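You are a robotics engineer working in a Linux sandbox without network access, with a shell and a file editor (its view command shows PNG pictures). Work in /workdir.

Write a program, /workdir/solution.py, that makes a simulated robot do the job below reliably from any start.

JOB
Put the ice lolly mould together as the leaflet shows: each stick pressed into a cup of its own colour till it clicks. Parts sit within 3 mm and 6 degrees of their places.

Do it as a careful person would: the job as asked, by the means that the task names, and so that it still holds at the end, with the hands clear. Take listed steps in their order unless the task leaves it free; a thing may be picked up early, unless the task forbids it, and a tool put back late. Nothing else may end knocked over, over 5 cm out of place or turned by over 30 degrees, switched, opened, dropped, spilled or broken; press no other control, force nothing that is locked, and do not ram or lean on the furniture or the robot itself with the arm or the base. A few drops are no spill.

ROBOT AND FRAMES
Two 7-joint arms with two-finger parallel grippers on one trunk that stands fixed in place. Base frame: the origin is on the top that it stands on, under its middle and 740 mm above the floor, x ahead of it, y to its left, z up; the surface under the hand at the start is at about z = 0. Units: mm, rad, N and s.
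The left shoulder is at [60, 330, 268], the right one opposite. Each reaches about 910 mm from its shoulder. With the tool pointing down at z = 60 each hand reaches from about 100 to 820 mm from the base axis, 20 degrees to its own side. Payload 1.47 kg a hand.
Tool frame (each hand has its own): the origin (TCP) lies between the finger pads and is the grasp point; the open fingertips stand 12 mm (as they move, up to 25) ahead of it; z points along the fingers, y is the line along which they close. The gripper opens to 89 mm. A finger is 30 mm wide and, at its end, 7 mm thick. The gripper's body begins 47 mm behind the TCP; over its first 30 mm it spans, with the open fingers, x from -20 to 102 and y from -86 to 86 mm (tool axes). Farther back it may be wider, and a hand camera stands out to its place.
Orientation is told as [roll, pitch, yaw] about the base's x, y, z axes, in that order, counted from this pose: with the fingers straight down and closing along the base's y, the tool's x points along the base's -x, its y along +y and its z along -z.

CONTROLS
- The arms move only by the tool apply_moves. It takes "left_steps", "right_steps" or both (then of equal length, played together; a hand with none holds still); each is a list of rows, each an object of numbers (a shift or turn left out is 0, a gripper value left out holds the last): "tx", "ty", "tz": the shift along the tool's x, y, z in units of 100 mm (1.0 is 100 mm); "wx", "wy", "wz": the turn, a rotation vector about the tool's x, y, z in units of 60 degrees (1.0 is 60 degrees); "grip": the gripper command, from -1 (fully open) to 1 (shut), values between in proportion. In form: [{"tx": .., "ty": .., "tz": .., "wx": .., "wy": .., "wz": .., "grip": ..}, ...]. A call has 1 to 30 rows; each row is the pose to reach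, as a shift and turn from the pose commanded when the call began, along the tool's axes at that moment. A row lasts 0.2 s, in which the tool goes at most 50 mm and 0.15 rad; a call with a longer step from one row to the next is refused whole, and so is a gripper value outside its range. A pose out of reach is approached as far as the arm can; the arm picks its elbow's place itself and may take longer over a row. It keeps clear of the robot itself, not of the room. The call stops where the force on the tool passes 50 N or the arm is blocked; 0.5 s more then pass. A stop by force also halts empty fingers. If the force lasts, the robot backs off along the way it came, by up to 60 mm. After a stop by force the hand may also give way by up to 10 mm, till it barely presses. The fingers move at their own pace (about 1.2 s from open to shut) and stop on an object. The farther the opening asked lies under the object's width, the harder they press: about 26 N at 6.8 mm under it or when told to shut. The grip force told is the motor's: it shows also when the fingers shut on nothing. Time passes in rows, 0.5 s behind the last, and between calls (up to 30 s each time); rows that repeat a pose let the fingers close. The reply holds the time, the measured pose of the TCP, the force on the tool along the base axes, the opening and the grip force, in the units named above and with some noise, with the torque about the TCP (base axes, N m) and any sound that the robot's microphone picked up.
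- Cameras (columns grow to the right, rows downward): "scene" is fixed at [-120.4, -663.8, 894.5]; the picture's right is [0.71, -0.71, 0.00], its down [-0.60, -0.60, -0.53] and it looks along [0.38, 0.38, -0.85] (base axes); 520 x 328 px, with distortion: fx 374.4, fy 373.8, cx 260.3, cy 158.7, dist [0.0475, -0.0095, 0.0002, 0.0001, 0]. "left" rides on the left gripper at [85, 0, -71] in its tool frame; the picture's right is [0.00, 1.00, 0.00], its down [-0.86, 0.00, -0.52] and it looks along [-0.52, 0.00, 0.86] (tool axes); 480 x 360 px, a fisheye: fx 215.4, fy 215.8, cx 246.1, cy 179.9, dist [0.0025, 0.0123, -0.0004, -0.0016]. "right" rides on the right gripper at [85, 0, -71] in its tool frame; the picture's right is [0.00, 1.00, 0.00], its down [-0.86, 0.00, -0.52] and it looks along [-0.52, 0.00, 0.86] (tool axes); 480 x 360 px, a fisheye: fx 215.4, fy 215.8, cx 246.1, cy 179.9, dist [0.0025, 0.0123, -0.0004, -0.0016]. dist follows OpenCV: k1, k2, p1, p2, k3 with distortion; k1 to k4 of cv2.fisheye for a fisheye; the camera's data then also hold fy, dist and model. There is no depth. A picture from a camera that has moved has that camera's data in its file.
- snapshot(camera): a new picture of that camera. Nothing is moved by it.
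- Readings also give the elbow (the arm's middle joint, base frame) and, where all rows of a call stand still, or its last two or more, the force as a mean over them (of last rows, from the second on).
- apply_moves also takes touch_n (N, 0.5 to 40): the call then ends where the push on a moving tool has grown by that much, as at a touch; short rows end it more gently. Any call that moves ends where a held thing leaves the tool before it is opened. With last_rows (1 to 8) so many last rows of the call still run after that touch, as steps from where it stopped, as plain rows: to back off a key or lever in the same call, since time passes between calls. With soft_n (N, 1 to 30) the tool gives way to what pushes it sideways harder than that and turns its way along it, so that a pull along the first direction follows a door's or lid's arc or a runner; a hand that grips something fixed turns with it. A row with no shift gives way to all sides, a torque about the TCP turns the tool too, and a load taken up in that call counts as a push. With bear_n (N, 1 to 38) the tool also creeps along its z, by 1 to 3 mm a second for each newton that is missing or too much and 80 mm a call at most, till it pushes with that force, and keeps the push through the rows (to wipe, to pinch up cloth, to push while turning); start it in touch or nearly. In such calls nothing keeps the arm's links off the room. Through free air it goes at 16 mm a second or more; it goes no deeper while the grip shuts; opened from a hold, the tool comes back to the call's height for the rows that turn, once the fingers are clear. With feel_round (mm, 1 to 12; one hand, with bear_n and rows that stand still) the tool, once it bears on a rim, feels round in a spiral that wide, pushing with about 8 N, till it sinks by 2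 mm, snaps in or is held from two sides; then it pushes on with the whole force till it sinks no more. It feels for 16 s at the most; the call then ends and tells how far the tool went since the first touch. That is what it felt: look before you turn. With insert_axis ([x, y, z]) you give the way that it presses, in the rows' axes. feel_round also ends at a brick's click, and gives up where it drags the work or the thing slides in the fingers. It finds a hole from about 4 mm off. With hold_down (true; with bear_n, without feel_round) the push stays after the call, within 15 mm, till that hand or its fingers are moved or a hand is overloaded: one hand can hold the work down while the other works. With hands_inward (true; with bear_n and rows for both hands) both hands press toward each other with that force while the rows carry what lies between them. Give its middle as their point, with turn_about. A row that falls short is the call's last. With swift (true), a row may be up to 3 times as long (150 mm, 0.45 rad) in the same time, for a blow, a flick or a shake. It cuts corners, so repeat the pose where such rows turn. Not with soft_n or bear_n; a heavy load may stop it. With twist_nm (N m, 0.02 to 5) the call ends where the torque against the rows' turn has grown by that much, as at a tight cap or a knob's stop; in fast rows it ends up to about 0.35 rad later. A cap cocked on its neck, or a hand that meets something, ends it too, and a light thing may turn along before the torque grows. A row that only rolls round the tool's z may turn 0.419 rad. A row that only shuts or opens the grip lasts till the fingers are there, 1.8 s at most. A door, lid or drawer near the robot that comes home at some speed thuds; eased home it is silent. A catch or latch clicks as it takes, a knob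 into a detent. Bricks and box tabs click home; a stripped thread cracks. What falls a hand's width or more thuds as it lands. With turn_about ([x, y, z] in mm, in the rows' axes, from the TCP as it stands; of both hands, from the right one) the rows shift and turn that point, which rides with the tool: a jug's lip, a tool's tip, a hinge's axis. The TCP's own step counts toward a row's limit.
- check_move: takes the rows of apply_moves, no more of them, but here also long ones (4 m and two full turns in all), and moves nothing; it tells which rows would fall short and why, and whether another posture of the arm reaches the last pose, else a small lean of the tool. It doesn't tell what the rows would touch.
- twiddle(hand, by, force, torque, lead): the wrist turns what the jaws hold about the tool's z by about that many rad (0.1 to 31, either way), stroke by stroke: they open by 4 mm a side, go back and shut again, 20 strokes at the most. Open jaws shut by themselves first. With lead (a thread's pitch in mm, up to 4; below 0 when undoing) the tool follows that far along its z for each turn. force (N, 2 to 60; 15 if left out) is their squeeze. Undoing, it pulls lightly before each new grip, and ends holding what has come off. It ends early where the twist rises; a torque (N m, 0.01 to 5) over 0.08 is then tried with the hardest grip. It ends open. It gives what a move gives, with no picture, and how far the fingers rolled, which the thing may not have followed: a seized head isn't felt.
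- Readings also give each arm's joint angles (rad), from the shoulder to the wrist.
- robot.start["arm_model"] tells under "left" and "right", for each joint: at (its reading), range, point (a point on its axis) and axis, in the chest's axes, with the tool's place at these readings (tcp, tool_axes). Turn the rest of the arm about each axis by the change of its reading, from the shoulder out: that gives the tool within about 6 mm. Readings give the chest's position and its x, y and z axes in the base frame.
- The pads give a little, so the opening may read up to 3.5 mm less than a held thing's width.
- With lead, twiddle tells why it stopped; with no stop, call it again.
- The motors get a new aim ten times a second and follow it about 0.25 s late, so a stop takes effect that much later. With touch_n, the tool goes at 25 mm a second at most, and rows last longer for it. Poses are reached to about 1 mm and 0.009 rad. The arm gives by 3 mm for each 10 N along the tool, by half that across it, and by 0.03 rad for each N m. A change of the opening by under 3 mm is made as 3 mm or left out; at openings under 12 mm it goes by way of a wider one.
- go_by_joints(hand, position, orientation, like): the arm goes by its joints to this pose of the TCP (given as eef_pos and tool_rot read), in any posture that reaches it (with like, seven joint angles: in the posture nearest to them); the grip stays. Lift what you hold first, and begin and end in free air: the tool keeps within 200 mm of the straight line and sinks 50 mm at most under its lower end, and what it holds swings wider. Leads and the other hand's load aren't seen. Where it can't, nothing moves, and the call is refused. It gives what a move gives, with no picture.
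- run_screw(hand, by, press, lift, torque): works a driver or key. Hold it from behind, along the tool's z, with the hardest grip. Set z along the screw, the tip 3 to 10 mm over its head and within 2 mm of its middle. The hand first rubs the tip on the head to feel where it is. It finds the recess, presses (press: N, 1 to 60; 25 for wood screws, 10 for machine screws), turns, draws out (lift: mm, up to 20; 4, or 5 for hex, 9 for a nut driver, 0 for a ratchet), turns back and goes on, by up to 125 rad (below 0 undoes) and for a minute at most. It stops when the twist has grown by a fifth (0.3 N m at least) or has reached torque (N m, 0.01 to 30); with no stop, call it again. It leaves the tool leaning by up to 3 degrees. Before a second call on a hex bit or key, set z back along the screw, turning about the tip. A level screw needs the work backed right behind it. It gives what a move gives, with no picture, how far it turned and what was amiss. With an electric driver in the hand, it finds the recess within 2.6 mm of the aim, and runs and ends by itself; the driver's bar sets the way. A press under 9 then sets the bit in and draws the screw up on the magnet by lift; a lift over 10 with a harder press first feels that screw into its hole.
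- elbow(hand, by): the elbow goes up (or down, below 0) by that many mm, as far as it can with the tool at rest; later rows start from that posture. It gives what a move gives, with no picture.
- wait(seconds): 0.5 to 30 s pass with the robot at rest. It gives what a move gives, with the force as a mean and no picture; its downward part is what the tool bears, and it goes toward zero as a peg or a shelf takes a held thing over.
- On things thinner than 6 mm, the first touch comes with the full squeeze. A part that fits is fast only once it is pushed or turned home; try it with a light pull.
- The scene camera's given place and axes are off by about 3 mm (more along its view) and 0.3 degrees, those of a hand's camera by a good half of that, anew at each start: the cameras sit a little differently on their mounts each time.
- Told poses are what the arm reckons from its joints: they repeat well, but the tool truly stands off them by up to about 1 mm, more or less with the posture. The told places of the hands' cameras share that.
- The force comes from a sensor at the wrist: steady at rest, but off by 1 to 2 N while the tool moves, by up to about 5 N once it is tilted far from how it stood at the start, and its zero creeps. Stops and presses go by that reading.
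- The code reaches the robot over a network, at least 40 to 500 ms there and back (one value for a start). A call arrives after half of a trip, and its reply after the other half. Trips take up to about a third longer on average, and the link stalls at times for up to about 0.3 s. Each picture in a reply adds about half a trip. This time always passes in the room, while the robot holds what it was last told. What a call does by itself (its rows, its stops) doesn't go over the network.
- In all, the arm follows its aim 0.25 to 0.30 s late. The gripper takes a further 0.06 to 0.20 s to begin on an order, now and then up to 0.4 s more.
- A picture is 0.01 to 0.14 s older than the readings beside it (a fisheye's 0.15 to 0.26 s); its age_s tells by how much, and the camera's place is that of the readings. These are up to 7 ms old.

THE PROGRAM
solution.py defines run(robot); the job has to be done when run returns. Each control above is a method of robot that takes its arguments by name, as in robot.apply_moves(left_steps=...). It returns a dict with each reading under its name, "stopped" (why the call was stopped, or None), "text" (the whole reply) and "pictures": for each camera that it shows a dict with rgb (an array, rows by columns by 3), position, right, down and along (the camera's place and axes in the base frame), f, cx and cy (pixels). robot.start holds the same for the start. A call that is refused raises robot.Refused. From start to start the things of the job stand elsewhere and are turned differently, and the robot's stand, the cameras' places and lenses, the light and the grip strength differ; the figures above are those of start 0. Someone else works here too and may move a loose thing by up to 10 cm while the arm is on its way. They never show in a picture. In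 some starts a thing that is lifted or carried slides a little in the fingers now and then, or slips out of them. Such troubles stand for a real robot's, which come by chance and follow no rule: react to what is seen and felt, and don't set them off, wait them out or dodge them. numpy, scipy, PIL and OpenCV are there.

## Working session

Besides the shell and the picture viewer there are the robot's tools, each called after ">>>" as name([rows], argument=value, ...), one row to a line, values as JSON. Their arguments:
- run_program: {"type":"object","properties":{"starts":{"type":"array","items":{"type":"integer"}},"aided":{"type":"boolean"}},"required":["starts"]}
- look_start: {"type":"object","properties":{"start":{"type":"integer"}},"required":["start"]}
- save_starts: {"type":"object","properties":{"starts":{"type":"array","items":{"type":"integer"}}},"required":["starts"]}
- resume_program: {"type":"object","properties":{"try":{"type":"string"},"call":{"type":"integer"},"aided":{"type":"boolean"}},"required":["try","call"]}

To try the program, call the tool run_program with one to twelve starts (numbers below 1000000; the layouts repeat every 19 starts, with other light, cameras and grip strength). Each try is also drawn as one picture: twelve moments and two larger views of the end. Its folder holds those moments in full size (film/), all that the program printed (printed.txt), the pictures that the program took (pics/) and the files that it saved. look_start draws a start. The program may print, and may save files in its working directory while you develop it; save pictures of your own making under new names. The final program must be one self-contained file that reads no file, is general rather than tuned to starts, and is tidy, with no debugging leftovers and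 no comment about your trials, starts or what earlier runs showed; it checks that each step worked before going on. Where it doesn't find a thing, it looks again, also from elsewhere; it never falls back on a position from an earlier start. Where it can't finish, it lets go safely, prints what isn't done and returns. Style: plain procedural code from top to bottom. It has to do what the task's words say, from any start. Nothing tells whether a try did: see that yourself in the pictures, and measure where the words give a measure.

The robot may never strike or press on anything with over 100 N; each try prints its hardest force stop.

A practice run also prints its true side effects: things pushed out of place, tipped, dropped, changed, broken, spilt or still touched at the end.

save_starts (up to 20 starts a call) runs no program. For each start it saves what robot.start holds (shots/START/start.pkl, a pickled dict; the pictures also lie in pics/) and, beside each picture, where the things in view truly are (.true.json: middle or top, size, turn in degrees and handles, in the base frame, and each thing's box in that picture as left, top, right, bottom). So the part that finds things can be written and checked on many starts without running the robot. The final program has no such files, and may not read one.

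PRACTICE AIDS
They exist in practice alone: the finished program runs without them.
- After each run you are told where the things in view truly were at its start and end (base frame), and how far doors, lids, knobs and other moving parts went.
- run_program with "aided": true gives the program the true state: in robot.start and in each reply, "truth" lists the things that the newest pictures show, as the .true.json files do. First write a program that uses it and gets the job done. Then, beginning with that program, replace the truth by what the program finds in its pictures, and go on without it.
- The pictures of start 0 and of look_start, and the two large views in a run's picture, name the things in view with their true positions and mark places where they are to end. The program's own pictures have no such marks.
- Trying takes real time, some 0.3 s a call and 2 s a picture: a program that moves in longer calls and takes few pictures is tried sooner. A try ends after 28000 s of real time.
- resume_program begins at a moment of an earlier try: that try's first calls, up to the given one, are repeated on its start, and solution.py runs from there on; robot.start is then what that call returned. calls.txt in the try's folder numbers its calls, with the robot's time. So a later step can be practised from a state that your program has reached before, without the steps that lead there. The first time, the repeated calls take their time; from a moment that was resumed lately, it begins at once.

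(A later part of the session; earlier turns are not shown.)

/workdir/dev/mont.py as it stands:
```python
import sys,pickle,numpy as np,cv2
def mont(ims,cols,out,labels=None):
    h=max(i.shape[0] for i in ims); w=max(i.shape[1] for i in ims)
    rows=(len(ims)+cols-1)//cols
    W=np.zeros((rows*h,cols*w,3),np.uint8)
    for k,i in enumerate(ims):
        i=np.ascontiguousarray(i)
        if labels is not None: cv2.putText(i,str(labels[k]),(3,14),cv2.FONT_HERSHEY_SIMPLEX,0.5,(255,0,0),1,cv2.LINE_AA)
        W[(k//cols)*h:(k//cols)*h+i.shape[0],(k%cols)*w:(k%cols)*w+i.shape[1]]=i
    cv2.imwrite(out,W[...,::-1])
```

```bash
cd /workdir && cat src/c_motion.py
```

```text
# ---------------------------------------------------------------- the arms

def forward(arm, joints):
    """Tool places and axes, and the joints' points and axes, for rows of joint angles."""
    axes, place = np.tile(np.eye(3), (len(joints), 1, 1)), np.tile(arm['chest'], (len(joints), 1))
    points, hinges = [], []
    for i in range(7):
        hinge, point = unit(np.array(arm['axis'][i])), np.array(arm['point'][i])
        points.append(axes @ point + place)
        hinges.append(axes @ hinge)
        cross, angle = np.cross(np.eye(3), hinge), (joints[:, i] - arm['at'][i])[:, None, None]
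        axes = axes @ (np.eye(3) + np.sin(angle) * cross + (1 - np.cos(angle)) * (cross @ cross))
        place = points[-1] - axes @ point
    return axes @ arm['tcp'] + place, axes @ np.array(arm['tool_axes']).T, np.stack(points, 1), np.stack(hinges, 1)


def postures(arm, goals):
    """Joint angles for each goal from several first guesses, and how awkward each is (infinite if it fails)."""
    guesses = [(0, 0, 0, 1.7, 0, 1.4, roll) for roll in (-2, 0, 2)]
    guesses += [(0, -0.2, 0, elbow, side * twist, bend, roll) for side in (1, -1) for roll in (-1.5, 1.5)
                for elbow, twist, bend in ((2.0, 1.2, 0.7), (2.8, 2.7, -0.5))]
    low, high = np.array(arm['range']).T
    joints = np.tile(np.array(guesses, float), (len(goals), 1))
    goals = np.repeat(goals, len(guesses), 0)
    outward = goals[:, :3, 3] - arm['shoulder']
    joints[:, 0] = arm['axis'][0][2] * np.arctan2(outward[:, 1], outward[:, 0])
    for step in range(45):
        places, axes, points, hinges = forward(arm, joints)
        turns = Rotation.from_matrix(goals[:, :3, :3] @ axes.transpose(0, 2, 1)).as_rotvec()
        errors = np.c_[(goals[:, :3, 3] - places) / 300, turns][..., None]
        effect = np.concatenate([np.cross(hinges, places[:, None] - points) / 300, hinges], 2).transpose(0, 2, 1)
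        ease = 0.25 * (np.exp((low - joints) / 0.2) - np.exp((joints - high) / 0.2))[..., None] * (step < 37)
        inner = effect @ effect.transpose(0, 2, 1) + 0.001 * np.eye(6)
        change = (ease + effect.transpose(0, 2, 1) @ np.linalg.solve(inner, errors - effect @ ease))[..., 0]
        joints = np.clip(joints + change / np.maximum(1, 2 * np.abs(change).max(1, keepdims=True)), low + 0.04, high - 0.04)
    costs = 3 * np.exp(-np.minimum(joints - low, high - joints) / 0.15).sum(1) + np.exp((0.75 - joints[:, 3]) / 0.15)
    costs += 1.5 * ramp(joints[:, 5], 0.6, 0) + 0.2 * joints[:, 2] ** 2 + 0.05 * joints[:, 4] ** 2
    sound = (np.abs(errors).max((1, 2)) < 0.004) & (points[:, 3, 2] > 380) & (points[:, 5, 2] > 170)
    return joints.reshape(-1, len(guesses), 7), np.where(sound, costs, np.inf).reshape(-1, len(guesses))


def strain(job, hand, goals):
    """How awkward each goal is for an arm at best."""
    costs = np.full(len(goals), np.inf)
    near = np.linalg.norm(goals[:, :3, 3] - 150 * goals[:, :3, 2] - job['arms'][hand]['shoulder'], axis=1) < 790
    if near.any():
        costs[near] = postures(job['arms'][hand], goals[near])[1].min(1)
    return costs


def tool(job, hand):
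    pose = shift(*job['reply'][hand + '_eef_pos'])
    pose[:3, :3] = Rotation.from_euler('xyz', job['reply'][hand + '_tool_rot']).as_matrix()
    return pose @ DOWN


def gap(job, hand):
    return job['reply'][hand + '_finger_gap']


def grip_value(opening):
    return float(np.clip(1 - 2 * opening / FULL_GAP, -1, 1))


def between(start, goal, step, angle, spin=0):
    """Poses from one to another in steps; spin adds whole turns about the vertical."""
    twist = Rotation.from_matrix(goal[:3, :3] @ start[:3, :3].T).as_rotvec()
    way = goal[:3, 3] - start[:3, 3]
    count = int(max(np.linalg.norm(way) / step, np.linalg.norm(twist + 2 * np.pi * spin * Z) / angle)) + 1
    poses = []
    for share in np.arange(1, count + 1) / count:
        pose = turn(Z, 2 * np.pi * spin * share) @ turn(twist, share) @ start
        pose[:3, 3] = start[:3, 3] + share * way
        poses.append(pose)
    return poses


def rows_for(start, poses):
    rows, last = [], np.zeros(3)
    for pose in poses:
        pose = inverse(start) @ pose
        twist = Rotation.from_matrix(pose[:3, :3]).as_rotvec()
        last = min((twist, twist - 2 * np.pi * unit(twist)), key=lambda vector: np.linalg.norm(vector - last))
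        rows.append(dict(zip(('tx', 'ty', 'tz', 'wx', 'wy', 'wz'), np.r_[pose[:3, 3] / 100, last * 3 / np.pi].tolist())))
    return rows


def in_reach(job, hand, waypoints):
    return 'every row is in reach' in job['robot'].check_move(**{hand + '_steps': rows_for(tool(job, hand), waypoints)})


def is_at(job, hand, goal):
    now = tool(job, hand)
    return np.linalg.norm(now[:3, 3] - goal[:3, 3]) < 6 and angle_between(now, goal) < 0.06


def move(job, hand, waypoints, step=45, opening=None, **options):
    """Moves through waypoints in straight lines and tells whether the hand got there."""
    start = tool(job, hand)
    poses = [pose for a, b in zip([start] + waypoints, waypoints) for pose in between(a, b, step, 0.14)]
    for first in range(0, len(poses), 21):
        rows = rows_for(poses[first - 1] if first else start, poses[first:first + 21])
        if opening is not None:
            rows = [dict(row, grip=grip_value(opening)) for row in rows]
        job['reply'] = job['robot'].apply_moves(**{hand + '_steps': rows}, **options)
        if job['reply']['stopped'] or not is_at(job, hand, poses[first + len(rows) - 1]):
            return False
    return True


def set_gap(job, hand, opening):
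    job['reply'] = job['robot'].apply_moves(**{hand + '_steps': [dict(grip=grip_value(opening))]})


def raised(pose, height):
    return shift(z=max(0.0, height - pose[2, 3])) @ pose


def travel(job, hand, goal, then=(), opening=None):
    """Goes up, over the things and down to a goal, in a posture from which the poses in 'then' can be reached too."""
    arm, then = job['arms'][hand], list(then)
    start = tool(job, hand)
    height = 235 if job['held'] and job['held']['hand'] == hand else 175
    up, over = raised(start, height), raised(goal, height)
    yaw = Rotation.from_matrix(goal[:3, :3] @ start[:3, :3].T).as_rotvec()[2]
    room = min(230, *(np.linalg.norm((pose[:3, 3] - arm['shoulder'])[:2]) for pose in (up, over)))
    for spin in (0, -np.sign(yaw)):
        crossing = between(up, over, 88, 0.41, spin)
        for pose in crossing[:-1]:
            outward = (pose[:3, 3] - arm['shoulder'])[:2]
            pose[:2, 3] += unit(outward) * max(0.0, room - np.linalg.norm(outward))
        way = [up] * int(up[2, 3] > start[2, 3]) + crossing + [goal] * int(over[2, 3] > goal[2, 3])
        if in_reach(job, hand, way + then):
            return move(job, hand, way, opening=opening)
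    joints, costs = postures(arm, np.array(([goal] + then)[-1:]))
    tried = []
    for like in joints[0][np.argsort(costs[0])[:np.isfinite(costs).sum()]]:
        if len(tried) == 3 or any(np.abs(like - other).max() < 1 for other in tried):
            continue
        tried.append(like)
        move(job, hand, [raised(tool(job, hand), 300)], opening=opening)
        over = raised(goal, 300)
        try:
            job['reply'] = job['robot'].go_by_joints(
                hand=hand, position=over[:3, 3].tolist(), like=like.tolist(),
                orientation=Rotation.from_matrix((over @ DOWN)[:3, :3]).as_euler('xyz').tolist())
        except job['robot'].Refused:
            continue
        if job['reply']['stopped']:
            return False
        if in_reach(job, hand, [goal] + then):
            return move(job, hand, [goal], opening=opening)
    return False


def park(job, hand):
    """Takes a hand out of the other's way."""
    now = tool(job, hand)
    place = np.array([250, 470, 280] if hand == 'left' else [230, -640, 280])
    if np.linalg.norm(now[:3, 3] - place) > 30:
        goals = np.array([shift(*place) @ turn(Z, yaw) @ DOWN for yaw in np.radians(np.arange(0, 360, 30))])
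        costs = strain(job, hand, goals) + [0.3 * angle_between(now, goal) for goal in goals]
        any(travel(job, hand, goals[i]) for i in np.argsort(costs)[:3])


def other(hand):
    return HANDS[1 - HANDS.index(hand)]


# ---------------------------------------------------------------- room for the gripper

def obstacles(job, centre, leave_out=None):
    """Points on all that a gripper must not meet round a place: dense nearby and sparse farther off."""
    clouds = [carry(pose, FIXTURE_SKIN[name]) for name, pose in job['fixtures'].items()]
    clouds += [carry(part['pose'], SKIN[part['kind']]) for part in job['loose'] + seated(job) if part is not leave_out]
    clouds += [job['trunk']]
    points = np.vstack(clouds)
    distance = np.linalg.norm((points - centre)[:, :2], axis=1)
    return points[(distance < 75) | ((distance < 300) & (np.arange(len(points)) % 5 == 0))]


def clearance(tools, boxes, points):
    """The least distance of points, and of the table, from the gripper at each of several poses."""
    room = np.zeros(len(tools))
    for i, (pose, halves) in enumerate(zip(tools, boxes)):
        room[i] = point_room(pose, halves, points)
        rise = pose[2, :3] * (1, -np.sign(pose[2, 1]), 1)
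        rise[1] = -abs(pose[2, 1])
        room[i] = min(room[i], pose[2, 3] + (halves * rise).min(1).sum(1).min())
    return room


def point_room(pose, boxes, points):
    local = carry(inverse(pose), points).T
    local[1] = np.abs(local[1])
    local = local[:, (local[1] < 120) & (np.abs(local[0] - 25) < 110) & (local[2] < 60)]
    return np.maximum(boxes[:, 0, :, None] - local, local - boxes[:, 1, :, None]).max(1).min(initial=30.0)


# The ways to hold a part: closing axis, the place pinched, its width, how far the fingertips pass it, and a cost.
HOLDS = {
    'cup': ((Y, (0, 0, 65), 24, (5, 1), 0.0), (X, (0, 0, 65), 42, (5, 1), 1.0),
            (X, (0, 0, 31), 41, (8, 5), 0.5), (Y, (0, 0, 31), 23, (10, 5), 0.5)),
    'stick': ((Y, (0, 0, 72), 8, (11, 4), 0.0), (X, (0, 0, 72), 24.5, (10, 4), 2.0),
              (X, (0, 0, 21), 11, (9, 5), 0.7), (Y, (0, 0, 21), 3, (10, 5), 1.0),
              (X, (0, 0, 51.5), 48, (9, 4), 0.3), (Y, (0, 0, 51.5), 30, (12, 5), 0.3),
              (Z, (0, 7, 48.5), 9, (2,), 1.5), (Z, (0, -7, 48.5), 9, (2,), 1.5),
              (Z, (16, 0, 48.5), 9, (3,), 1.5), (Z, (-16, 0, 48.5), 9, (3,), 1.5)),
}


def list_grasps(kind):
    """All grasps of a part, as poses of the tool in the part's frame, in which the fingers meet only the place meant."""
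    grasps = []
    for closing, place, width, depths, cost in HOLDS[kind]:
        for angle in range(0, 360, 15):
            ahead = turn(closing, np.radians(angle))[:3, :3] @ (Y if closing is Z else Z)
            if closing is Z and ahead @ unit(np.array(place) * (1, 1, 0)) > -0.99:
                continue
            for depth in depths:
                for aside in (0, 6, -6):
                    pose = shift(*place)
                    pose[:3, :3] = np.array([np.cross(closing, ahead), closing, ahead]).T
                    pose = pose @ shift(aside, 0, depth - tip_reach(width))
                    for twin in (pose, pose @ turn(Z, np.pi)):
                        fingers = gripper_boxes(width + 1.5, width + 24)
                        if point_room(twin, fingers, SKIN[kind]) > 0.4:
                            grasps.append(dict(pose=twin, width=width,
                                               cost=cost + 0.4 * (depth != depths[0]) + 0.6 * (aside != 0)))
    return grasps


def room_for(grasp, part_pose, spare, points):
    """The gripper's clearance in a grasp when it opens by so much more than the part's width."""
    boxes = gripper_boxes(grasp['width'], grasp['width'] + spare)
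    boxes[:, 0, 1] = -90
    return clearance([part_pose @ grasp['pose']], [boxes], points)[0]


def crowding(room):
    return np.inf if room < 1 else 3 * np.exp(-room / 3)


def seat_pose(job, kind, hole):
    return job['fixtures']['rack'] @ shift(*HOLES[hole], SEAT[kind])


def seated(job):
    return [dict(kind=kind, colour=job['plan'][hole], pose=seat_pose(job, kind, hole)) for kind, hole in job['done']]


def ways_to_seat(job, hand, grasps, kind, hole):
    """For each grasp, the cost of seating the part so, and the half turn about its axis that goes with it."""
    seat = seat_pose(job, kind, hole)
    points = obstacles(job, seat[:3, 3])
    costs = np.full((len(grasps), 2), np.inf)
    flips = (np.eye(4), turn(Z, np.pi))
    for i, grasp in enumerate(grasps):
        lean = np.arccos(np.clip(-grasp['pose'][2, 2], -1, 1))
        if lean < 0.85:
            costs[i] = [crowding(room_for(grasp, seat @ flip, 12, points)) + 3 * lean for flip in flips]
    places = np.argwhere(np.isfinite(costs))
    if len(places):
        goals = np.array([seat @ flips[j] @ grasps[i]['pose'] for i, j in places])
        costs[np.isfinite(costs)] += np.maximum(strain(job, hand, goals), strain(job, hand, shift(z=130) @ goals))
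    return costs, flips


def fit_together(giver, taker):
    """The clearance between two grippers that hold the same part."""
    points = np.vstack([lattice(low, high, 6 if i < 4 else 16)
                        for i, (low, high) in enumerate(gripper_boxes(giver['width'], giver['width'] + 12))])
    points = carry(giver['pose'], np.vstack([points, points * (1, -1, 1)]))
    return np.array([point_room(grasp['pose'], gripper_boxes(grasp['width'], grasp['width'] + 18), points) for grasp in taker])
```

```bash
cd /workdir && cat src/d_job.py
```

```text
# ---------------------------------------------------------------- looking

def snap(job, hand):
    picture = job['robot'].snapshot(camera=hand)['pictures'][hand]
    return make_view(picture, tool(job, hand), gap(job, hand), job['mounts'][hand])


def look_from(job, hand, eye, yaw=None):
    """A view with the fingers down and the camera at a place, or None where the arm can't get there."""
    now = tool(job, hand)
    wish = now if yaw is None else turn(Z, yaw) @ DOWN
    goals = np.array([shift(*eye) @ turn(Z, a) @ DOWN @ shift(-85, 0, 71) for a in np.radians(np.arange(0, 360, 15))])
    room = clearance(goals, [gripper_boxes(0, FULL_GAP)] * len(goals), obstacles(job, np.array(eye)))
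    costs = strain(job, hand, goals) + [(0.4 if yaw is None else 3) * angle_between(wish, goal) for goal in goals]
    costs[room < 25] = np.inf
    for i in np.argsort(costs)[:3]:
        if np.isfinite(costs[i]) and travel(job, hand, goals[i], opening=FULL_GAP):
            return snap(job, hand)
    return None


def hand_for(point):
    return 'left' if point[1] > -40 else 'right'


def look_round(job, hand, eyes, yaw=None):
    park(job, other(hand))
    views = [look_from(job, hand, eye, yaw) for eye in eyes]
    return [view for view in views if view]


def area_round(point, reach):
    return (point[0] - reach, point[0] + reach), (point[1] - reach, point[1] + reach)


def follow_fixture(job, name, views):
    """Keeps the rack's or the stand's pose up to date. Tells whether the views show it."""
    edges, old = RACK_EDGES if name == 'rack' else STAND_EDGES, job['fixtures'].get(name)
    pose, support = (None, 0) if old is None else fit_fixture(old, edges, views, (4, 3, 2, 2))
    if support < 0.55:
        area = area_round(np.mean([view['eye'] for view in views], 0), 330) if old is None else area_round(old[:2, 3], 130)
        found, better = find_fixture(edges, views, area)
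        if better > support + 0.05:
            pose, support = found, better
    if support < 0.35:
        return False
    job['fixtures'][name] = pose if old is None or pose[:3, 0] @ old[:3, 0] > 0 else pose @ turn(Z, np.pi)
    return True


def near_views(views, point, reach):
    return [view for view in views if np.linalg.norm((view['eye'] - point)[:2]) < reach]


def calibrate(job, hand):
    """Finds how a hand's camera sits from views of the rack with the hand turned different ways."""
    centre, views = job['fixtures']['rack'][:3, 3], []
    bearing = np.arctan2(*(centre - job['arms'][hand]['shoulder'])[1::-1]) / 2
    for yaw in bearing + np.array([-1.4, 0, 1.4]):
        views += look_round(job, hand, [centre + (-45 * np.cos(yaw), -45 * np.sin(yaw), 250)], yaw)
    fits = [fit_fixture(job['fixtures']['rack'], RACK_EDGES, [view], (5, 3, 2))[1] for view in views]
    if len(views) < 2 or min(fits) < 0.3:
        return None
    mount, job['fixtures']['rack'] = fit_mount(job['fixtures']['rack'], views)
    job['mounts'][hand] = job['mounts'][hand] @ mount
    return mount


def survey(job, round_):
    """Looks over the whole work area, from other places in each round, and lists what is there."""
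    x, y, z = ((0, 0, 0), (70, 60, 20), (-30, -60, 60), (110, -20, 60))[round_ % 4]
    eyes = dict(left=((185, 130), (145, -10), (225, -150)), right=((205, -300), (225, -450), (145, -580)))
    views = {hand: look_round(job, hand, [(a + x, b + y, 330 + z) for a, b in eyes[hand]], 0.0) for hand in HANDS}
    every = views['left'] + views['right']
    if not every:
        return
    if 'leaflet' not in job['fixtures']:
        pose, plan, score = read_leaflet(every)
        if score > 0.3:
            job['fixtures']['leaflet'], job['printed'] = pose, plan
    follow_fixture(job, 'stand', views['right'] or every)
    if not follow_fixture(job, 'rack', every):
        return
    for hand in ('right', 'left'):
        mount = None if hand in job['calibrated'] else calibrate(job, hand)
        if mount is not None:
            job['calibrated'].add(hand)
            views[hand] = [remount(view, mount) for view in views[hand]]
    if job['plan'] is None and job['printed']:
        rack = job['fixtures']['rack']
        job['fixtures']['rack'] = rack if rack[0, 1] > 0 else rack @ turn(Z, np.pi)
        job['plan'] = job['printed']
    job['loose'], job['unsure'] = find_parts(views['left'] + views['right'], job['fixtures'], seated(job), ((20, 540), (-760, 360)))
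    sort_out(job)


def seat_error(job, part, hole):
    """How far a part is from a seat: sideways, upward, and in angle."""
    off = inverse(seat_pose(job, part['kind'], hole)) @ part['pose']
    angle = min(angle_between(off, flip) for flip in (np.eye(4), turn(Z, np.pi)))
    return np.linalg.norm(carry(off, 55 * Z)[:2]), off[2, 3], angle


def sort_out(job):
    """Counts a loose cup that sits in a place of its colour as done."""
    for hole in range(len(HOLES)):
        for part in job['loose']:
            if job['plan'] and part['kind'] == 'cup' and part['colour'] == job['plan'][hole] and ('cup', hole) not in job['done']:
                aside, up, angle = seat_error(job, part, hole)
                if aside < 4 and abs(up) < 5 and angle < 0.12:
                    job['done'].append(('cup', hole))
                    job['loose'] = [one for one in job['loose'] if one is not part]


def look_closely(job, hand, point):
    """Looks at a spot from two sides and renews all that is known round it. Gives the views."""
    along = job['fixtures']['stand'][:3, 0] if 'stand' in job['fixtures'] else Y
    along = along if along @ (tool(job, hand)[:3, 3] - point) > 0 else -along
    views = look_round(job, hand, [np.r_[point[:2], 250] + side * 55 * along for side in (1, -1)])
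    if len(views) < 2:
        toward = unit((job['arms'][hand]['shoulder'] - point) * (1, 1, 0))
        views += look_round(job, hand, [np.r_[point[:2], 290] + side * 70 * toward for side in (1, -1)])
    if not views:
        return views
    for name in ('rack', 'stand'):
        if name in job['fixtures'] and near_views(views, job['fixtures'][name][:3, 3], 170):
            follow_fixture(job, name, views)
    kept = []
    for part in job['loose']:
        distance = np.linalg.norm((middle(part) - point)[:2])
        if distance > 150:
            kept.append(part)
        elif distance > 30:
            again = judge_part(fit_part(part, views, job['fixtures'], (3, 2), (3,) * 6), views, job['fixtures'])
            if again['score'] > -150:
                kept.append(part if again['support'] < part['support'] else again)
    found, unsure = find_parts(views, job['fixtures'], seated(job) + kept, area_round(point, 140))
    job['loose'] = kept + found
    job['unsure'] = [spot for spot in job['unsure'] if np.linalg.norm((spot[1] - point)[:2]) > 50]
    sort_out(job)
    return views


def see_held(job, views):
    """Measures how the part sits in the fingers. Tells whether it is still there."""
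    held = job['held']
    now, grasp = tool(job, held['hand']), held['grasp']
    closing = np.abs(grasp['pose'][:3, 1])
    stiffness = np.r_[0.3 + 10 * closing, 0.05 + 3 * (1 - closing)] / len(views) ** 3
    pinch = now @ shift(z=15)
    fits = []
    for slide, swing in ((0, 0), (8, 0), (16, 0), (0, 0.25), (0, -0.25), (8, 0.5), (8, -0.5)):
        pose = shift(z=-slide) @ pinch @ turn(Y, swing) @ inverse(pinch) @ now @ inverse(grasp['pose'])
        part = fit_part(dict(held['part'], pose=pose), views, {}, (6, 4, 3, 2), stiffness)
        fits.append(judge_part(part, views, {}))
        if fits[0]['support'] > 0.7:
            break
    best = max(fits, key=lambda fit: fit['edges'] * (1.15 if fit is fits[0] else 1))
    pinched = gap(job, held['hand']) > 2
    if best['support'] > 0.4 and best['edges'] > 15:
        held['grasp'] = dict(grasp, pose=inverse(best['pose']) @ now)
    elif not pinched:
        job['held'] = None
    return job['held'] is not None


# ---------------------------------------------------------------- choosing

def seat_costs(job, kind, hole):
    """For each hand and each grasp, the cost of seating a part so."""
    return {hand: ways_to_seat(job, hand, job['grasps'][kind], kind, hole)[0].min(1) for hand in HANDS}


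def ways_on(job, kind, grasp, taker_costs):
    """The cheapest grasps with which the other hand can take a part over, each with its cost."""
    grasps = job['grasps'][kind]
    costs = taker_costs + [one['cost'] for one in grasps]
    order = np.argsort(costs)[:min(40, np.isfinite(costs).sum())]
    room = fit_together(grasp, [grasps[i] for i in order])
    ways = [(costs[i] + crowding(space - 1), grasps[i]) for i, space in zip(order, room) if space > 2]
    return sorted(ways, key=lambda way: way[0])


def ways_to_pick(job, part, seats):
    """Ways to pick a part up that lead on to its seat, cheapest first."""
    grasps = job['grasps'][part['kind']]
    points = obstacles(job, middle(part), part)
    free = []
    for i, grasp in enumerate(grasps):
        lean = np.arccos(np.clip(-(part['pose'] @ grasp['pose'])[2, 2], -1, 1))
        if lean < 0.85:
            cost, spare = min((crowding(room_for(grasp, part['pose'], spare, points)) + extra, spare)
                              for spare, extra in ((22, 0), (14, 0.5), (9, 1.5)))
            if np.isfinite(cost):
                free.append((cost + grasp['cost'] + 2 * lean, i, spare))
    free = sorted(free)[:90]
    ways = []
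    for hand in HANDS if free else ():
        goals = np.array([part['pose'] @ grasps[i]['pose'] for _, i, _ in free])
        costs = np.array([cost for cost, _, _ in free]) + strain(job, hand, goals)
        for rank, j in enumerate(np.argsort(costs)[:np.isfinite(costs).sum()]):
            _, i, spare = free[j]
            onward = seats[hand][i]
            if onward > 6 and rank < 14:
                passes = ways_on(job, part['kind'], grasps[i], seats[other(hand)])
                onward = min(onward, 6 + passes[0][0] if passes else np.inf, 16 + seats[hand].min())
            if np.isfinite(onward):
                ways.append(dict(cost=costs[j] + onward, hand=hand, grasp=grasps[i], spare=spare, part=part))
    return sorted(ways, key=lambda way: way['cost'])


def ways_to_meet(job, takers):
    """Poses in the air at which the held part can change hands, cheapest first."""
    giver, grasp = job['held']['hand'], job['held']['grasp']
    across = -Y if giver == 'left' else Y
    things = [middle(part) for part in job['loose']] + [job['fixtures']['rack'][:3, 3]]
    ways = []
    for cost, taken in takers:
        a, b = grasp['pose'], taken['pose']
        down, side = unit(a[:3, 2] + b[:3, 2]), unit(a[:3, 2] - b[:3, 2])
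        level = np.eye(4)
        level[:3, :3] = np.array([-Z, across, np.cross(-Z, across)]).T @ np.array([down, side, np.cross(down, side)])
        level = level @ shift(*(a[:3, 3] + b[:3, 3]) / -2)
        for place in ((220, 20, 235), (300, 60, 235), (240, -80, 235)):
            beneath = 2 * ramp(min(np.linalg.norm((thing - place)[:2]) for thing in things), 160, 40)
            for yaw in (-0.6, 0, 0.6):
                for roll in (-0.35, 0, 0.35):
                    ways.append(dict(cost=cost + beneath + 0.3 * abs(yaw) + abs(roll), grasp=taken,
                                     pose=shift(*place) @ turn(Z, yaw) @ turn(X, roll) @ level))
    giving = strain(job, giver, np.array([way['pose'] @ grasp['pose'] for way in ways]))
    taking = strain(job, other(giver), np.array([way['pose'] @ way['grasp']['pose'] for way in ways]))
    ways = [dict(way, cost=way['cost'] + extra) for way, extra in zip(ways, giving + taking) if np.isfinite(extra)]
    ways.sort(key=lambda way: way['cost'])
    return [way for way in ways[:12] if min(room_for(one, way['pose'], 30, obstacles(job, way['pose'][:3, 3]))
                                            for one in (grasp, way['grasp'])) > 20]


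# ---------------------------------------------------------------- handling

def close_on(job, hand, goal, grasp, spare):
    """Feels its way to a grasp and shuts the fingers. Backs out and tells so if that fails."""
    back = goal @ shift(z=-70)
    move(job, hand, [goal @ shift(z=-45)])
    move(job, hand, [goal], step=5, touch_n=5)
    short = (inverse(tool(job, hand)) @ goal)[2, 3]
    if job['reply']['stopped'] and short < 5:
        move(job, hand, [tool(job, hand) @ shift(z=-0.7)])
    if short < 5:
        set_gap(job, hand, 0)
        if grasp['width'] - 7.5 < gap(job, hand) < grasp['width'] + 5:
            return True
        set_gap(job, hand, grasp['width'] + spare)
    move(job, hand, [back], step=20)
    return False


def pick_up(job, way, views):
    hand, part, grasp = way['hand'], way['part'], way['grasp']
    park(job, other(hand))
    goal = part['pose'] @ grasp['pose']
    if not travel(job, hand, goal @ shift(z=-75), [goal, shift(z=90) @ goal], grasp['width'] + way['spare']):
        return 'out of reach'
    if abs(gap(job, hand) - grasp['width'] - way['spare']) > 3.5:
        set_gap(job, hand, grasp['width'] + way['spare'])
    view = snap(job, hand)
    seen = fit_part(part, views + [view], job['fixtures'], (3, 2, 2))
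    check = judge_part(seen, [view], job['fixtures'])
    if check['score'] < -100 or check['support'] < 0.3:
        return 'moved'
    if not close_on(job, hand, seen['pose'] @ grasp['pose'], grasp, way['spare']):
        return 'missed'
    job['loose'] = [one for one in job['loose'] if one is not part]
    start = tool(job, hand)
    job['held'] = dict(hand=hand, part=part, grasp=grasp)
    move(job, hand, [shift(z=55) @ start], step=12)
    move(job, hand, [raised(tool(job, hand), start[2, 3] + 90)], step=30)
    return 'held' if see_held(job, [snap(job, hand)]) else 'dropped'


def hand_over(job, takers):
    """Passes the held part to the other hand in the air."""
    giver = job['held']['hand']
    taker = other(giver)
    for way in ways_to_meet(job, takers)[:4]:
        grasp = way['grasp']
        park(job, taker)
        given, goal = way['pose'] @ job['held']['grasp']['pose'], way['pose'] @ grasp['pose']
        if not travel(job, giver, given, [given @ shift(z=-90)]):
            if not see_held(job, [snap(job, giver)]):
                return False
            continue
        if not travel(job, taker, goal @ shift(z=-150), [goal], grasp['width'] + 22):
            continue
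        move(job, taker, [goal @ shift(z=-60)], opening=grasp['width'] + 22)
        if not see_held(job, [snap(job, giver), snap(job, taker)]):
            move(job, taker, [goal @ shift(z=-150)])
            return False
        held = job['held']
        goal = tool(job, giver) @ inverse(held['grasp']['pose']) @ grasp['pose']
        room = fit_together(held['grasp'], [grasp])[0]
        if room < 0 or not in_reach(job, taker, [goal @ shift(z=-45), goal]) or not close_on(job, taker, goal, grasp, 22):
            move(job, taker, [tool(job, taker) @ shift(z=-90)])
            return False
        set_gap(job, giver, held['grasp']['width'] + 12)
        job['held'] = dict(held, hand=taker, grasp=grasp)
        move(job, giver, [tool(job, giver) @ shift(z=-90)], step=20)
        park(job, giver)
        return see_held(job, [snap(job, taker)])
    park(job, taker)
    return False


def let_go(job):
    hand, grasp = job['held']['hand'], job['held']['grasp']
    set_gap(job, hand, grasp['width'] + 13)
    job['held'] = None
    move(job, hand, [shift(z=45) @ tool(job, hand)], step=15)
    move(job, hand, [shift(z=35) @ tool(job, hand)], opening=FULL_GAP)


def press_in(job, kind, goal):
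    """Lowers the held part into its seat. Tells whether it got there."""
    hand = job['held']['hand']
    if move(job, hand, [shift(z=11) @ goal], step=5, touch_n=6):
        now = tool(job, hand)
        if kind == 'cup':
            move(job, hand, [shift(z=-3) @ goal], step=3, touch_n=4)
            return tool(job, hand)[2, 3] - goal[2, 3] < 3.5
        for force in (16, 28):
            move(job, hand, [shift(z=-4 - force / 4) @ goal], step=2.5, touch_n=force)
            if 'heard' in job['reply']:
                return True
    return False


def seat_held(job, hole, flip):
    """Carries the held part over its seat, measures both and puts it in."""
    hand, kind = job['held']['hand'], job['held']['part']['kind']
    hover = shift(z=70 if kind == 'cup' else 62)
    park(job, other(hand))
    for attempt in range(4):
        goal = seat_pose(job, kind, hole) @ flip @ job['held']['grasp']['pose']
        if np.linalg.norm((hover @ goal - tool(job, hand))[:3, 3]) > 15:
            if not travel(job, hand, hover @ goal, [goal]):
                see_held(job, [snap(job, hand)])
                return 'out of reach'
        view = snap(job, hand)
        if not see_held(job, [view]):
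            return 'dropped'
        if not follow_fixture(job, 'rack', [view]):
            return 'rack lost'
        goal = seat_pose(job, kind, hole) @ flip @ job['held']['grasp']['pose']
        if np.linalg.norm((hover @ goal - tool(job, hand))[:3, 3]) > 15 or angle_between(goal, tool(job, hand)) > 0.2:
            return 'moved'
        move(job, hand, [hover @ goal])
        if press_in(job, kind, goal):
            let_go(job)
            return 'seated'
        move(job, hand, [raised(tool(job, hand), (hover @ goal)[2, 3])], step=15)
    return 'stuck'


def put_down(job):
    """Lays the held part on a free spot of the table."""
    held = job['held']
    hand = held['hand']
    park(job, other(hand))
    spots = [np.array([x, y, 0.0]) for x in range(160, 381, 40) for y in range(-640, 241, 40)]
    free = [min(130, np.linalg.norm((obstacles(job, spot) - spot)[:, :2], axis=1).min(initial=130)) for spot in spots]
    spots = [spots[i] for i in np.argsort([abs(np.linalg.norm(spot - job['arms'][hand]['shoulder']) - 450) / 10 - room
                                           for spot, room in zip(spots, free)])]
    for spot in spots[:4]:
        for yaw in (0, 1.5, -1.5):
            goal = shift(*spot) @ turn(Z, yaw) @ DOWN
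            lowest = carry(goal @ inverse(held['grasp']['pose']), SKIN[held['part']['kind']])[:, 2].min()
            goal = shift(z=max(-lowest - 2, tip_reach(0))) @ goal
            if travel(job, hand, shift(z=70) @ goal, [goal]):
                move(job, hand, [goal], step=5, touch_n=4)
                let_go(job)
                return spot
    return None


def deliver(job, hole):
    """Brings the held part to its seat, by way of the other hand if need be. Tells whether it is in."""
    kind = job['held']['part']['kind']
    barred = set()
    for attempt in range(7):
        if not job['held']:
            return False
        hand, grasp = job['held']['hand'], job['held']['grasp']
        costs, flips = ways_to_seat(job, hand, [grasp], kind, hole)
        costs = [np.inf if (hand, i) in barred else cost for i, cost in enumerate(costs[0])]
        best = int(np.argmin(costs))
        if np.isfinite(costs[best]):
            outcome = seat_held(job, hole, flips[best])
            if outcome == 'seated':
                return True
            if outcome == 'out of reach':
                barred.add((hand, best))
            if outcome in ('stuck', 'rack lost'):
                break
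            continue
        seats = seat_costs(job, kind, hole)
        takers = ways_on(job, kind, grasp, seats[other(hand)])
        if not takers:
            leans = [abs(one['pose'][2, 2]) for one in job['grasps'][kind]]
            takers = ways_on(job, kind, grasp, np.where(np.array(leans) < 0.3, leans, np.inf))
            takers = [way for way in takers if ways_on(job, kind, way[1], seats[hand])]
        if not takers:
            break
        hand_over(job, takers[:4])
    if job['held']:
        put_down(job)
    return False


def candidates(job, kind, colour):
    return [part for part in job['loose'] if part['kind'] == kind and part['colour'] == colour]


def best_ways(job, parts, seats):
    return sorted((way for part in parts for way in ways_to_pick(job, part, seats)), key=lambda way: way['cost'])


def fill(job, kind, hole):
    """Fetches a part for a hole and seats it. Gives what came of it."""
    colour = job['plan'][hole]
    for spot in [spot for one, spot in job['unsure'] if one == colour and not candidates(job, kind, colour)][:3]:
        look_closely(job, hand_for(spot), spot)
    if not candidates(job, kind, colour):
        return 'not found'
    seats = seat_costs(job, kind, hole)
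    ways = best_ways(job, candidates(job, kind, colour), seats)
    spot = middle(ways[0]['part'] if ways else candidates(job, kind, colour)[0])
    views = look_closely(job, ways[0]['hand'] if ways else hand_for(spot), spot)
    parts = [part for part in candidates(job, kind, colour) if np.linalg.norm((middle(part) - spot)[:2]) < 60]
    if not parts:
        return 'moved'
    outcome = 'blocked'
    for way in best_ways(job, parts, seats)[:5]:
        outcome = pick_up(job, way, views)
        if outcome != 'out of reach':
            break
    if outcome != 'held':
        return outcome
    if not deliver(job, hole):
        return 'dropped'
    job['done'].append((kind, hole))
    return 'seated'


def run(robot):
    chest = np.array(robot.start['chest position'])
    arms = {hand: dict(model, chest=chest, shoulder=chest + model['point'][0]) for hand, model in robot.start['arm_model'].items()}
    columns = [(*arm['shoulder'][:2], 66, 340) for arm in arms.values()] + [(*chest[:2], 60, 200)]
    trunk = np.array([(x + radius * np.cos(a), y + radius * np.sin(a), z) for x, y, radius, top in columns
                      for a in np.arange(0, 6.28, 0.1) for z in range(0, top, 7)])
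    job = dict(robot=robot, reply=robot.start, arms=arms, trunk=trunk, mounts={hand: np.eye(4) for hand in HANDS},
               calibrated=set(), fixtures={}, printed=None, plan=None, loose=[], unsure=[], done=[], held=None,
               grasps={kind: list_grasps(kind) for kind in PIECES})
    rounds = 0
    while rounds < 4 and job['plan'] is None:
        survey(job, rounds)
        rounds += 1
    todo = [(kind, hole) for kind in PIECES for hole in range(len(HOLES))]
    setbacks = dict.fromkeys(todo, 0)
    while job['plan']:
        ready = [(kind, hole) for kind, hole in todo if (kind, hole) not in job['done'] and setbacks[kind, hole] < 6
                 and (kind == 'cup' or ('cup', hole) in job['done'])]
        if not ready or job['held']:
            break
        kind, hole = min(ready, key=lambda task: (todo.index(task) // 3 + setbacks[task] // 3, setbacks[task]))
        outcome = fill(job, kind, hole)
        if outcome != 'seated':
            setbacks[kind, hole] += 1
        if outcome in ('not found', 'dropped'):
            survey(job, rounds)
            rounds += 1
    for hand in HANDS:
        park(job, hand)
    missing = [task for task in todo if task not in job['done']]
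    print('Not done:', missing) if missing else print('The mould is put together.')
```

```bash
cd /workdir && cat dev/wrap.py dev/lib.py dev/t10.py dev/t11.py dev/t4.py; nproc; free -g
```

```text
# ======== development logging only ========
import pickle as _pk, time as _tm, traceback as _tb
_L = dict(f=None, depth=0, truth=None, snaps=[], job=None, states=[], calls=0)
def _log(*a):
    job = _L['job']
    _L['f'].write(f"{job['reply']['time'] if job else 0:6.1f} c{_L['calls']:<4d}" + '  ' * _L['depth'] + ' '.join(str(x) for x in a) + '\n'); _L['f'].flush()
def _v(v, n=1): return np.round(np.asarray(v, float), n).tolist()
def _p(part):
    pose = part['pose']; c = middle(part); tilt = np.degrees(np.arccos(np.clip(pose[2, 2], -1, 1))); yaw = np.degrees(np.arctan2(pose[1, 0], pose[0, 0]))
    s = f"{COLOURS[part['colour']][:2]}-{part['kind']}{_v(c, 0)} t{tilt:.0f} y{yaw:.0f} sup{part.get('support', 0):.2f} sc{part.get('score', 0):.0f}"
    ts = [t for t in _L['truth'] or [] if t['name'] == f"{COLOURS[part['colour']]} lolly {part['kind']}"]
    if ts:
        t = min(ts, key=lambda t: np.linalg.norm(c - t['centre']))
        s += f" ERR{_v(c - t['centre'])} dt{tilt - t['tilt']:.0f} dy{(yaw - t['yaw'] + 90) % 180 - 90:.0f}"
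    return s
def _g(g): a = g['pose']; return f"w{g['width']} z{_v(a[:3, 2], 2)} tip{_v(a[:3, 3] + tip_reach(g['width']) * a[:3, 2])}"
def _fx(job, name):
    if name not in job['fixtures']: return 'none'
    p = job['fixtures'][name]; yaw = np.degrees(np.arctan2(p[1, 0], p[0, 0])); s = f"{_v(p[:2, 3])} y{yaw:.1f}"
    ts = [t for t in _L['truth'] or [] if t['name'] == {'rack': 'lolly rack', 'stand': 'lolly stick board'}.get(name)]
    return s + (f" ERR{_v(p[:2, 3] - ts[0]['centre'][:2])} {(yaw - ts[0]['yaw'] + 90) % 180 - 90:.1f}" if ts else '')
def _wrap(name, before=None, after=None):
    f = globals().get(name)
    if f is None: return
    def g(*a, **k):
        _L['job'] = a[0]
        if before: _log(name, before(*a, **k)); _L['depth'] += 1
        r = f(*a, **k)
        if before: _L['depth'] -= 1
        t = after(r, *a, **k) if after else None
        if t is not None: _log(name, '->', t)
        return r
    globals()[name] = g
def _state(job):
    import copy
    _L['states'].append(dict(calls=_L['calls'], snaps=len(_L['snaps']), job=copy.deepcopy({k: v for k, v in job.items() if k not in ('robot', 'grasps', 'trunk', 'reply')}), reply={k: v for k, v in job['reply'].items() if k not in ('pictures', 'text', 'truth')}))
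    return f"S{len(_L['states']) - 1}"
def _held(job):
    h = job['held']
    if not h: return 'NOTHING HELD'
    return h['hand'] + ' ' + _p(dict(h['part'], pose=tool(job, h['hand']) @ inverse(h['grasp']['pose']), support=_L.get('sup', 0), score=_L.get('edges', 0))) + ' ' + _g(h['grasp']) + f" gap {gap(job, h['hand'])} P{len(_L['snaps']) - 1}"
_judge = judge_part
def judge_part(part, views, fixtures):
    r = _judge(part, views, fixtures)
    if not fixtures and r['edges'] > _L.get('edges', 0): _L['sup'], _L['edges'] = r['support'], r['edges']
    return r
_wrap('fill', lambda job, kind, hole: f"{kind} {hole} {COLOURS[job['plan'][hole]]} {_state(job)}", lambda r, *a: str(r).upper() if r != 'seated' else r)
_wrap('survey', lambda job, r: r, lambda r, job, _: f"rack {_fx(job, 'rack')} stand {_fx(job, 'stand')} leaflet {_fx(job, 'leaflet')} plan {job['plan']} loose {len(job['loose'])} unsure {[(c, _v(s[:2], 0)) for c, s in job['unsure']]} mounts {[_v(m[:3, 3]) for m in job['mounts'].values()]}")
_wrap('look_closely', None, lambda r, job, hand, p: f"{hand} {_v(p, 0)} views {len(r)} P{len(_L['snaps']) - 1} loose {len(job['loose'])} " + ' | '.join(_p(q) for q in job['loose'] if np.linalg.norm((middle(q) - p)[:2]) < 45) + ' ' + _state(job))
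_wrap('pick_up', lambda job, way, views: f"{way['hand']} cost {way['cost']:.1f} {_g(way['grasp'])} spare {way['spare']}", lambda r, *a: None if r == 'held' else r.upper())
_wrap('close_on', None, lambda r, job, hand, goal, grasp, spare: f"{r} gap {gap(job, hand)} off {_v((inverse(goal) @ tool(job, hand))[:3, 3])}")
_see = see_held
def see_held(job, views):
    _L['sup'] = _L['edges'] = 0
    if job['held']: _state(job)
    r = _see(job, views); _log('see_held ->', _held(job), f"S{len(_L['states']) - 1}"); return r
_wrap('hand_over', lambda job, takers: _g(takers[0][1]) + ' ' + _state(job), lambda r, *a: None if r else 'FAILED')
_wrap('seat_held', None, lambda r, *a: None if r == 'seated' else r.upper())
_wrap('press_in', None, lambda r, job, kind, goal: f"{r} off {_v(tool(job, job['held']['hand'])[:3, 3] - goal[:3, 3])} F {job['reply'][job['held']['hand'] + '_ft_force']} rack {_fx(job, 'rack')}")
_wrap('travel', None, lambda r, job, hand, goal, *a, **k: None if r else f"FAILED {hand} {_v(goal[:3, 3], 0)} z{_v(goal[:3, 2], 2)}")
_wrap('follow_fixture', None, lambda r, job, name, views: None if r else f"LOST {name}")
_wrap('put_down', lambda job: 'PUT DOWN', lambda r, job: r)
class _Robot:
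    def __init__(self, robot): self.r = robot; self.start = robot.start; self.Refused = robot.Refused
    def __getattr__(self, name):
        def call(**k):
            _L['calls'] += 1
            try: r = getattr(self.r, name)(**k)
            except self.r.Refused as e:
                _log('REFUSED', name, str(e)[:200]); raise
            if name == 'snapshot':
                job = _L['job']; h = k['camera']; _L['truth'] = r.get('truth')
                if h != 'scene':
                    pic = dict(r['pictures'][h]); pic['rgb'] = cv2.imencode('.png', pic['rgb'])[1]
                    _L['snaps'].append(dict(pic=pic, hand=h, tool=tool(job, h), gap=gap(job, h), truth=r.get('truth'), calls=_L['calls']))
            elif name == 'check_move':
                if 'every row is in reach' not in r: _log('check:', r['text'][:230].replace('\n', ' '))
            else:
                hs = [h for h in HANDS if h + '_steps' in k or k.get('hand') == h]
                if name == 'go_by_joints': _log('go_by_joints', hs, _v(k['position'], 0), 'like', _v(k.get('like', [])), 'q', _v(r[hs[0] + '_joint angles']))
                if r.get('stopped') or 'heard' in r: _log('stop:' if r.get('stopped') else 'sound:', str(r.get('stopped'))[:70], r.get('heard', ''), [(r[h + '_eef_pos'], r[h + '_ft_force']) for h in hs])
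            return r
        return call
_run = run
def run(robot):
    _L['f'] = open('log.txt', 'w'); t0 = _tm.process_time()
    try: _run(_Robot(robot))
    except Exception: _log(_tb.format_exc()); print('EXCEPTION')
    _log('END cpu %.0f' % (_tm.process_time() - t0), 'done', len(_L['job']['done']))
    _pk.dump(dict(snaps=_L['snaps'], states=_L['states']), open('rec.pkl', 'wb'))
import pickle,glob,time,sys
exec(''.join(open(f).read() for f in sorted(glob.glob('/workdir/src/[a-d]_*.py'))))
def load(run): return pickle.load(open((glob.glob(f'/workdir/runs/{run}/log.pkl')+glob.glob(f'/workdir/runs/{run}*/log.pkl'))[0],'rb'))
def tool_of(st,h):
    T=np.eye(4); T[:3,:3]=Rotation.from_euler('xyz',st[h+'_tool_rot']).as_matrix(); T=T@DOWN; T[:3,3]=st[h+'_eef_pos']; return T
def views_of(L):
    out=[]
    for l in L:
        v=make_view(l['pic'],tool_of(l['state'],l['cam']),l['state'][l['cam']+'_finger_gap'],np.eye(4)); v['tag']=l['tag']; v['cam']=l['cam']; v['rgb']=l['pic']['rgb']; out.append(v)
    return out
def truth_of(L):
    T={}
    for l in L:
        for t in l['truth']:
            if 'centre' in t: T[(t['name'],tuple(t['centre']))]=t
    return list(T.values())
def yaw_of(p): return np.degrees(np.arctan2(p[1,0],p[0,0]))
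def w180(a): return (a+90)%180-90
def draw(view,parts,fix={},s=2):
    im=cv2.resize(view['rgb'],None,fx=s,fy=s,interpolation=cv2.INTER_CUBIC)
    def dots(P,c):
        for u,v in (project(view,P)+.5)*s-.5:
            if 0<=u<im.shape[1]-1 and 0<=v<im.shape[0]-1: im[int(round(v)),int(round(u))]=c
    for p in parts:
        try: dots(part_outline(view,p)[0],(0,255,255))
        except Exception as e: pass
    for n,e in (('rack',RACK_EDGES),('stand',STAND_EDGES)):
        if n in fix: dots(fixture_outline(view,fix[n],e)[0],(255,0,0))
    return im
from mont import mont
def rec(run):
    r=pickle.load(open(glob.glob(f'/workdir/runs/{run}/rec.pkl')[0],'rb'))
    for s in r['snaps']: s['pic']['rgb']=cv2.imdecode(s['pic']['rgb'],1)
    return r
def vw(r,i,mounts=None):
    s=r['snaps'][i]; mounts=mounts or r['states'][-1]['job']['mounts']
    v=make_view(s['pic'],s['tool'],s['gap'],mounts[s['hand']]); v['rgb']=s['pic']['rgb']; return v
def zoom(view,c,parts=(),size=130,px=450,fix={}):
    c=np.array(c,float); ax,P=window(view,c,px,size/px)
    view=dict(view); im=np.ascontiguousarray(sample(view,'rgb',P)); fr=sample(view,'marks',P)[...,3]
    im[(cv2.dilate(fr,np.ones((3,3)))>0.02)&(fr<=0.02)]=(255,0,0)
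    for p in parts:
        pts,n=part_outline(view,p); o,tr=find_edges(view,pts,n,2.5,p['colour'])
        for q,t in zip(flatten(view,c,ax,pts)*px/size+px/2,tr): cv2.circle(im,(int(q[0]),int(q[1])),1,(0,255,255) if t>.5 else (255,0,255),-1)
    return im[::-1,::-1]
def jobof(r,i):
    st=r['states'][i]; job=dict(st['job'],reply=st['reply']); arms=job['arms']; chest=arms['left']['chest']
    job['trunk']=trunk_points(arms) if 'trunk_points' in globals() else None; job['grasps']={k:list_grasps(k) for k in PIECES}; return job
def heldpart(job):
    h=job['held']; return dict(h['part'],pose=tool(job,h['hand'])@inverse(h['grasp']['pose']))
from lib import *
class R: pass
def mkjob(s):
    st=pickle.load(open(f'/workdir/shots/{s}/start.pkl','rb')); chest=np.array(st['chest position'])
    arms = {hand: dict(model, chest=chest, shoulder=chest + model['point'][0]) for hand, model in st['arm_model'].items()}
    columns = [(*arm['shoulder'][:2], 66, 340) for arm in arms.values()] + [(*chest[:2], 60, 200)]
    trunk = np.array([(x + radius * np.cos(a), y + radius * np.sin(a), z) for x, y, radius, top in columns for a in np.arange(0, 6.28, 0.1) for z in range(0, top, 7)])
    fix,parts=pickle.load(open(f'/tmp/sv{s}.pkl','rb'))
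    return dict(reply=st,arms=arms,trunk=trunk,fixtures=fix,plan=[1,0,2,2,0,1],loose=parts,done=[],held=None,grasps=G)
t0=time.time(); G={k:list_grasps(k) for k in PIECES}; print({k:len(v) for k,v in G.items()},time.time()-t0,{k:len(v) for k,v in SKIN.items()})
def gs(g,P=None):
    a=g['pose']; return f"w{g['width']} z{a[:3,2].round(2)} p{(a[:3,3]+tip_reach(g['width'])*a[:3,2]).round()}"
if __name__=='__main__':
  for s in [int(a) for a in sys.argv[1:]]:
    job=mkjob(s); print('== start',s)
    for kind in PIECES:
        for hole in range(6):
            t0=time.time(); seats=seat_costs(job,kind,hole); t1=time.time()
            ways=best_ways(job,candidates(job,kind,job['plan'][hole]),seats); t2=time.time()
            txt=f"{kind} {hole} seat L {seats['left'].min():.1f} R {seats['right'].min():.1f} t {t1-t0:.1f} {t2-t1:.1f}"
            if ways:
                w=ways[0]; p=w['part']; job['loose']=[q for q in job['loose'] if q is not p]
                txt+=f" {middle(p).round()} tilt {np.degrees(np.arccos(p['pose'][2,2])):.0f} cost {w['cost']:.1f} {w['hand']} {gs(w['grasp'])} spare {w['spare']}"
            else: txt+=' NO WAY'+str([middle(p).round() for p in candidates(job,kind,job['plan'][hole])])
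            print(txt); job['done'].append((kind,hole))
from lib import *
r=rec('008_start1'); ims=[];lab=[]
def st(i): return dict(r['states'][i]['job'],reply=r['states'][i]['reply'])
for S,P in ((3,16),(19,35),(44,70),(46,72),(53,87),(54,88)):
    j=st(S); p=heldpart(j); ims.append(zoom(vw(r,P),middle(p),[p])); lab.append(P)
for S,P,c in ((41,66,(325,200,20)),(50,83,(335,-388,54)),(56,91,(329,-459,54)),(58,92,(335,-388,54)),(58,93,(335,-388,54)),(52,86,(254,-381,55))):
    j=st(S); p=min(j['loose'],key=lambda p:np.linalg.norm(middle(p)-c)); v=vw(r,P); ims.append(zoom(v,c,[p])); q=judge_part(p,[v],j['fixtures']); lab.append(f"{P} {q['score']:.0f} {q['support']:.2f}")
mont(ims,4,'../v/m.png',lab)
j=st(15)
for h in HANDS:
    q=np.array([j['reply'][h+'_joint angles']]); print(h,q, forward(j['arms'][h],q)[2].round())
from lib import *
from mont import mont
def cmp(p,T):
    c=middle(p); name=COLOURS[p['colour']]+' lolly '+p['kind']
    ts=[t for t in T if t['name']==name]; t=min(ts,key=lambda t:np.linalg.norm(c-t['centre']))
    tilt=np.degrees(np.arccos(p['pose'][2,2])); d=c-t['centre']; dy=w180(yaw_of(p['pose'])-t['yaw'])
    bad=np.linalg.norm(d)>6 or abs(tilt-t['tilt'])>8 or (abs(dy)>8 and t['tilt'] not in (68,81))
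    return bad,f"{name:20s} {t['centre']} tilt {t['tilt']:3d} d {np.round(d,1)} dtilt {tilt-t['tilt']:.0f} dyaw {dy:.0f} score {p['score']:.0f} sup {p['support']:.2f}"
if __name__=='__main__':
  ims=[]
  for s in [int(a) for a in sys.argv[1:]] or (2,4,5,8,9,12,13,16,17,18):
    L=load(f'007_start{s}'); MM=pickle.load(open('/tmp/mounts.pkl','rb')); V=[remount(v,MM[s][v['cam']]) for v in views_of(L)]; T=truth_of(L)
    sv=[v for v in V if v['tag']=='survey']
    fix=dict(rack=find_fixture(RACK_EDGES,sv,((150,430),(-380,60)))[0],stand=find_fixture(STAND_EDGES,sv,((130,430),(-600,-200)))[0],leaflet=read_leaflet(sv)[0])
    t0=time.time(); parts=find_parts(sv,fix,[],((60,520),(-680,330)))[0]
    print('start',s,len(parts),'t %.1f'%(time.time()-t0),'min sup %.2f score %.0f'%(min(p['support'] for p in parts),min(p['score'] for p in parts)))
    for p in parts:
        bad,txt=cmp(p,T)
        if bad or len(sys.argv)>1: print('  ','BAD' if bad else '   ',txt)
    for t in T:
        if t['name'].endswith(('cup','stick')) and min(np.linalg.norm(middle(p)-t['centre']) for p in parts)>15: print('   MISSED',t['name'],t['centre'],t['tilt'])
    ims+=[draw(v,parts,fix)[::-1,::-1] for v in sv]
    pickle.dump((fix,parts),open(f'/tmp/sv{s}.pkl','wb'))
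  if len(sys.argv)>1: mont([ims[i] for i in (0,1,4,5)],2,'../v/m.png')
2
               total        used        free      shared  buff/cache   available
Mem:               3           0           3           0           0           3
Swap:              0           0           0
```

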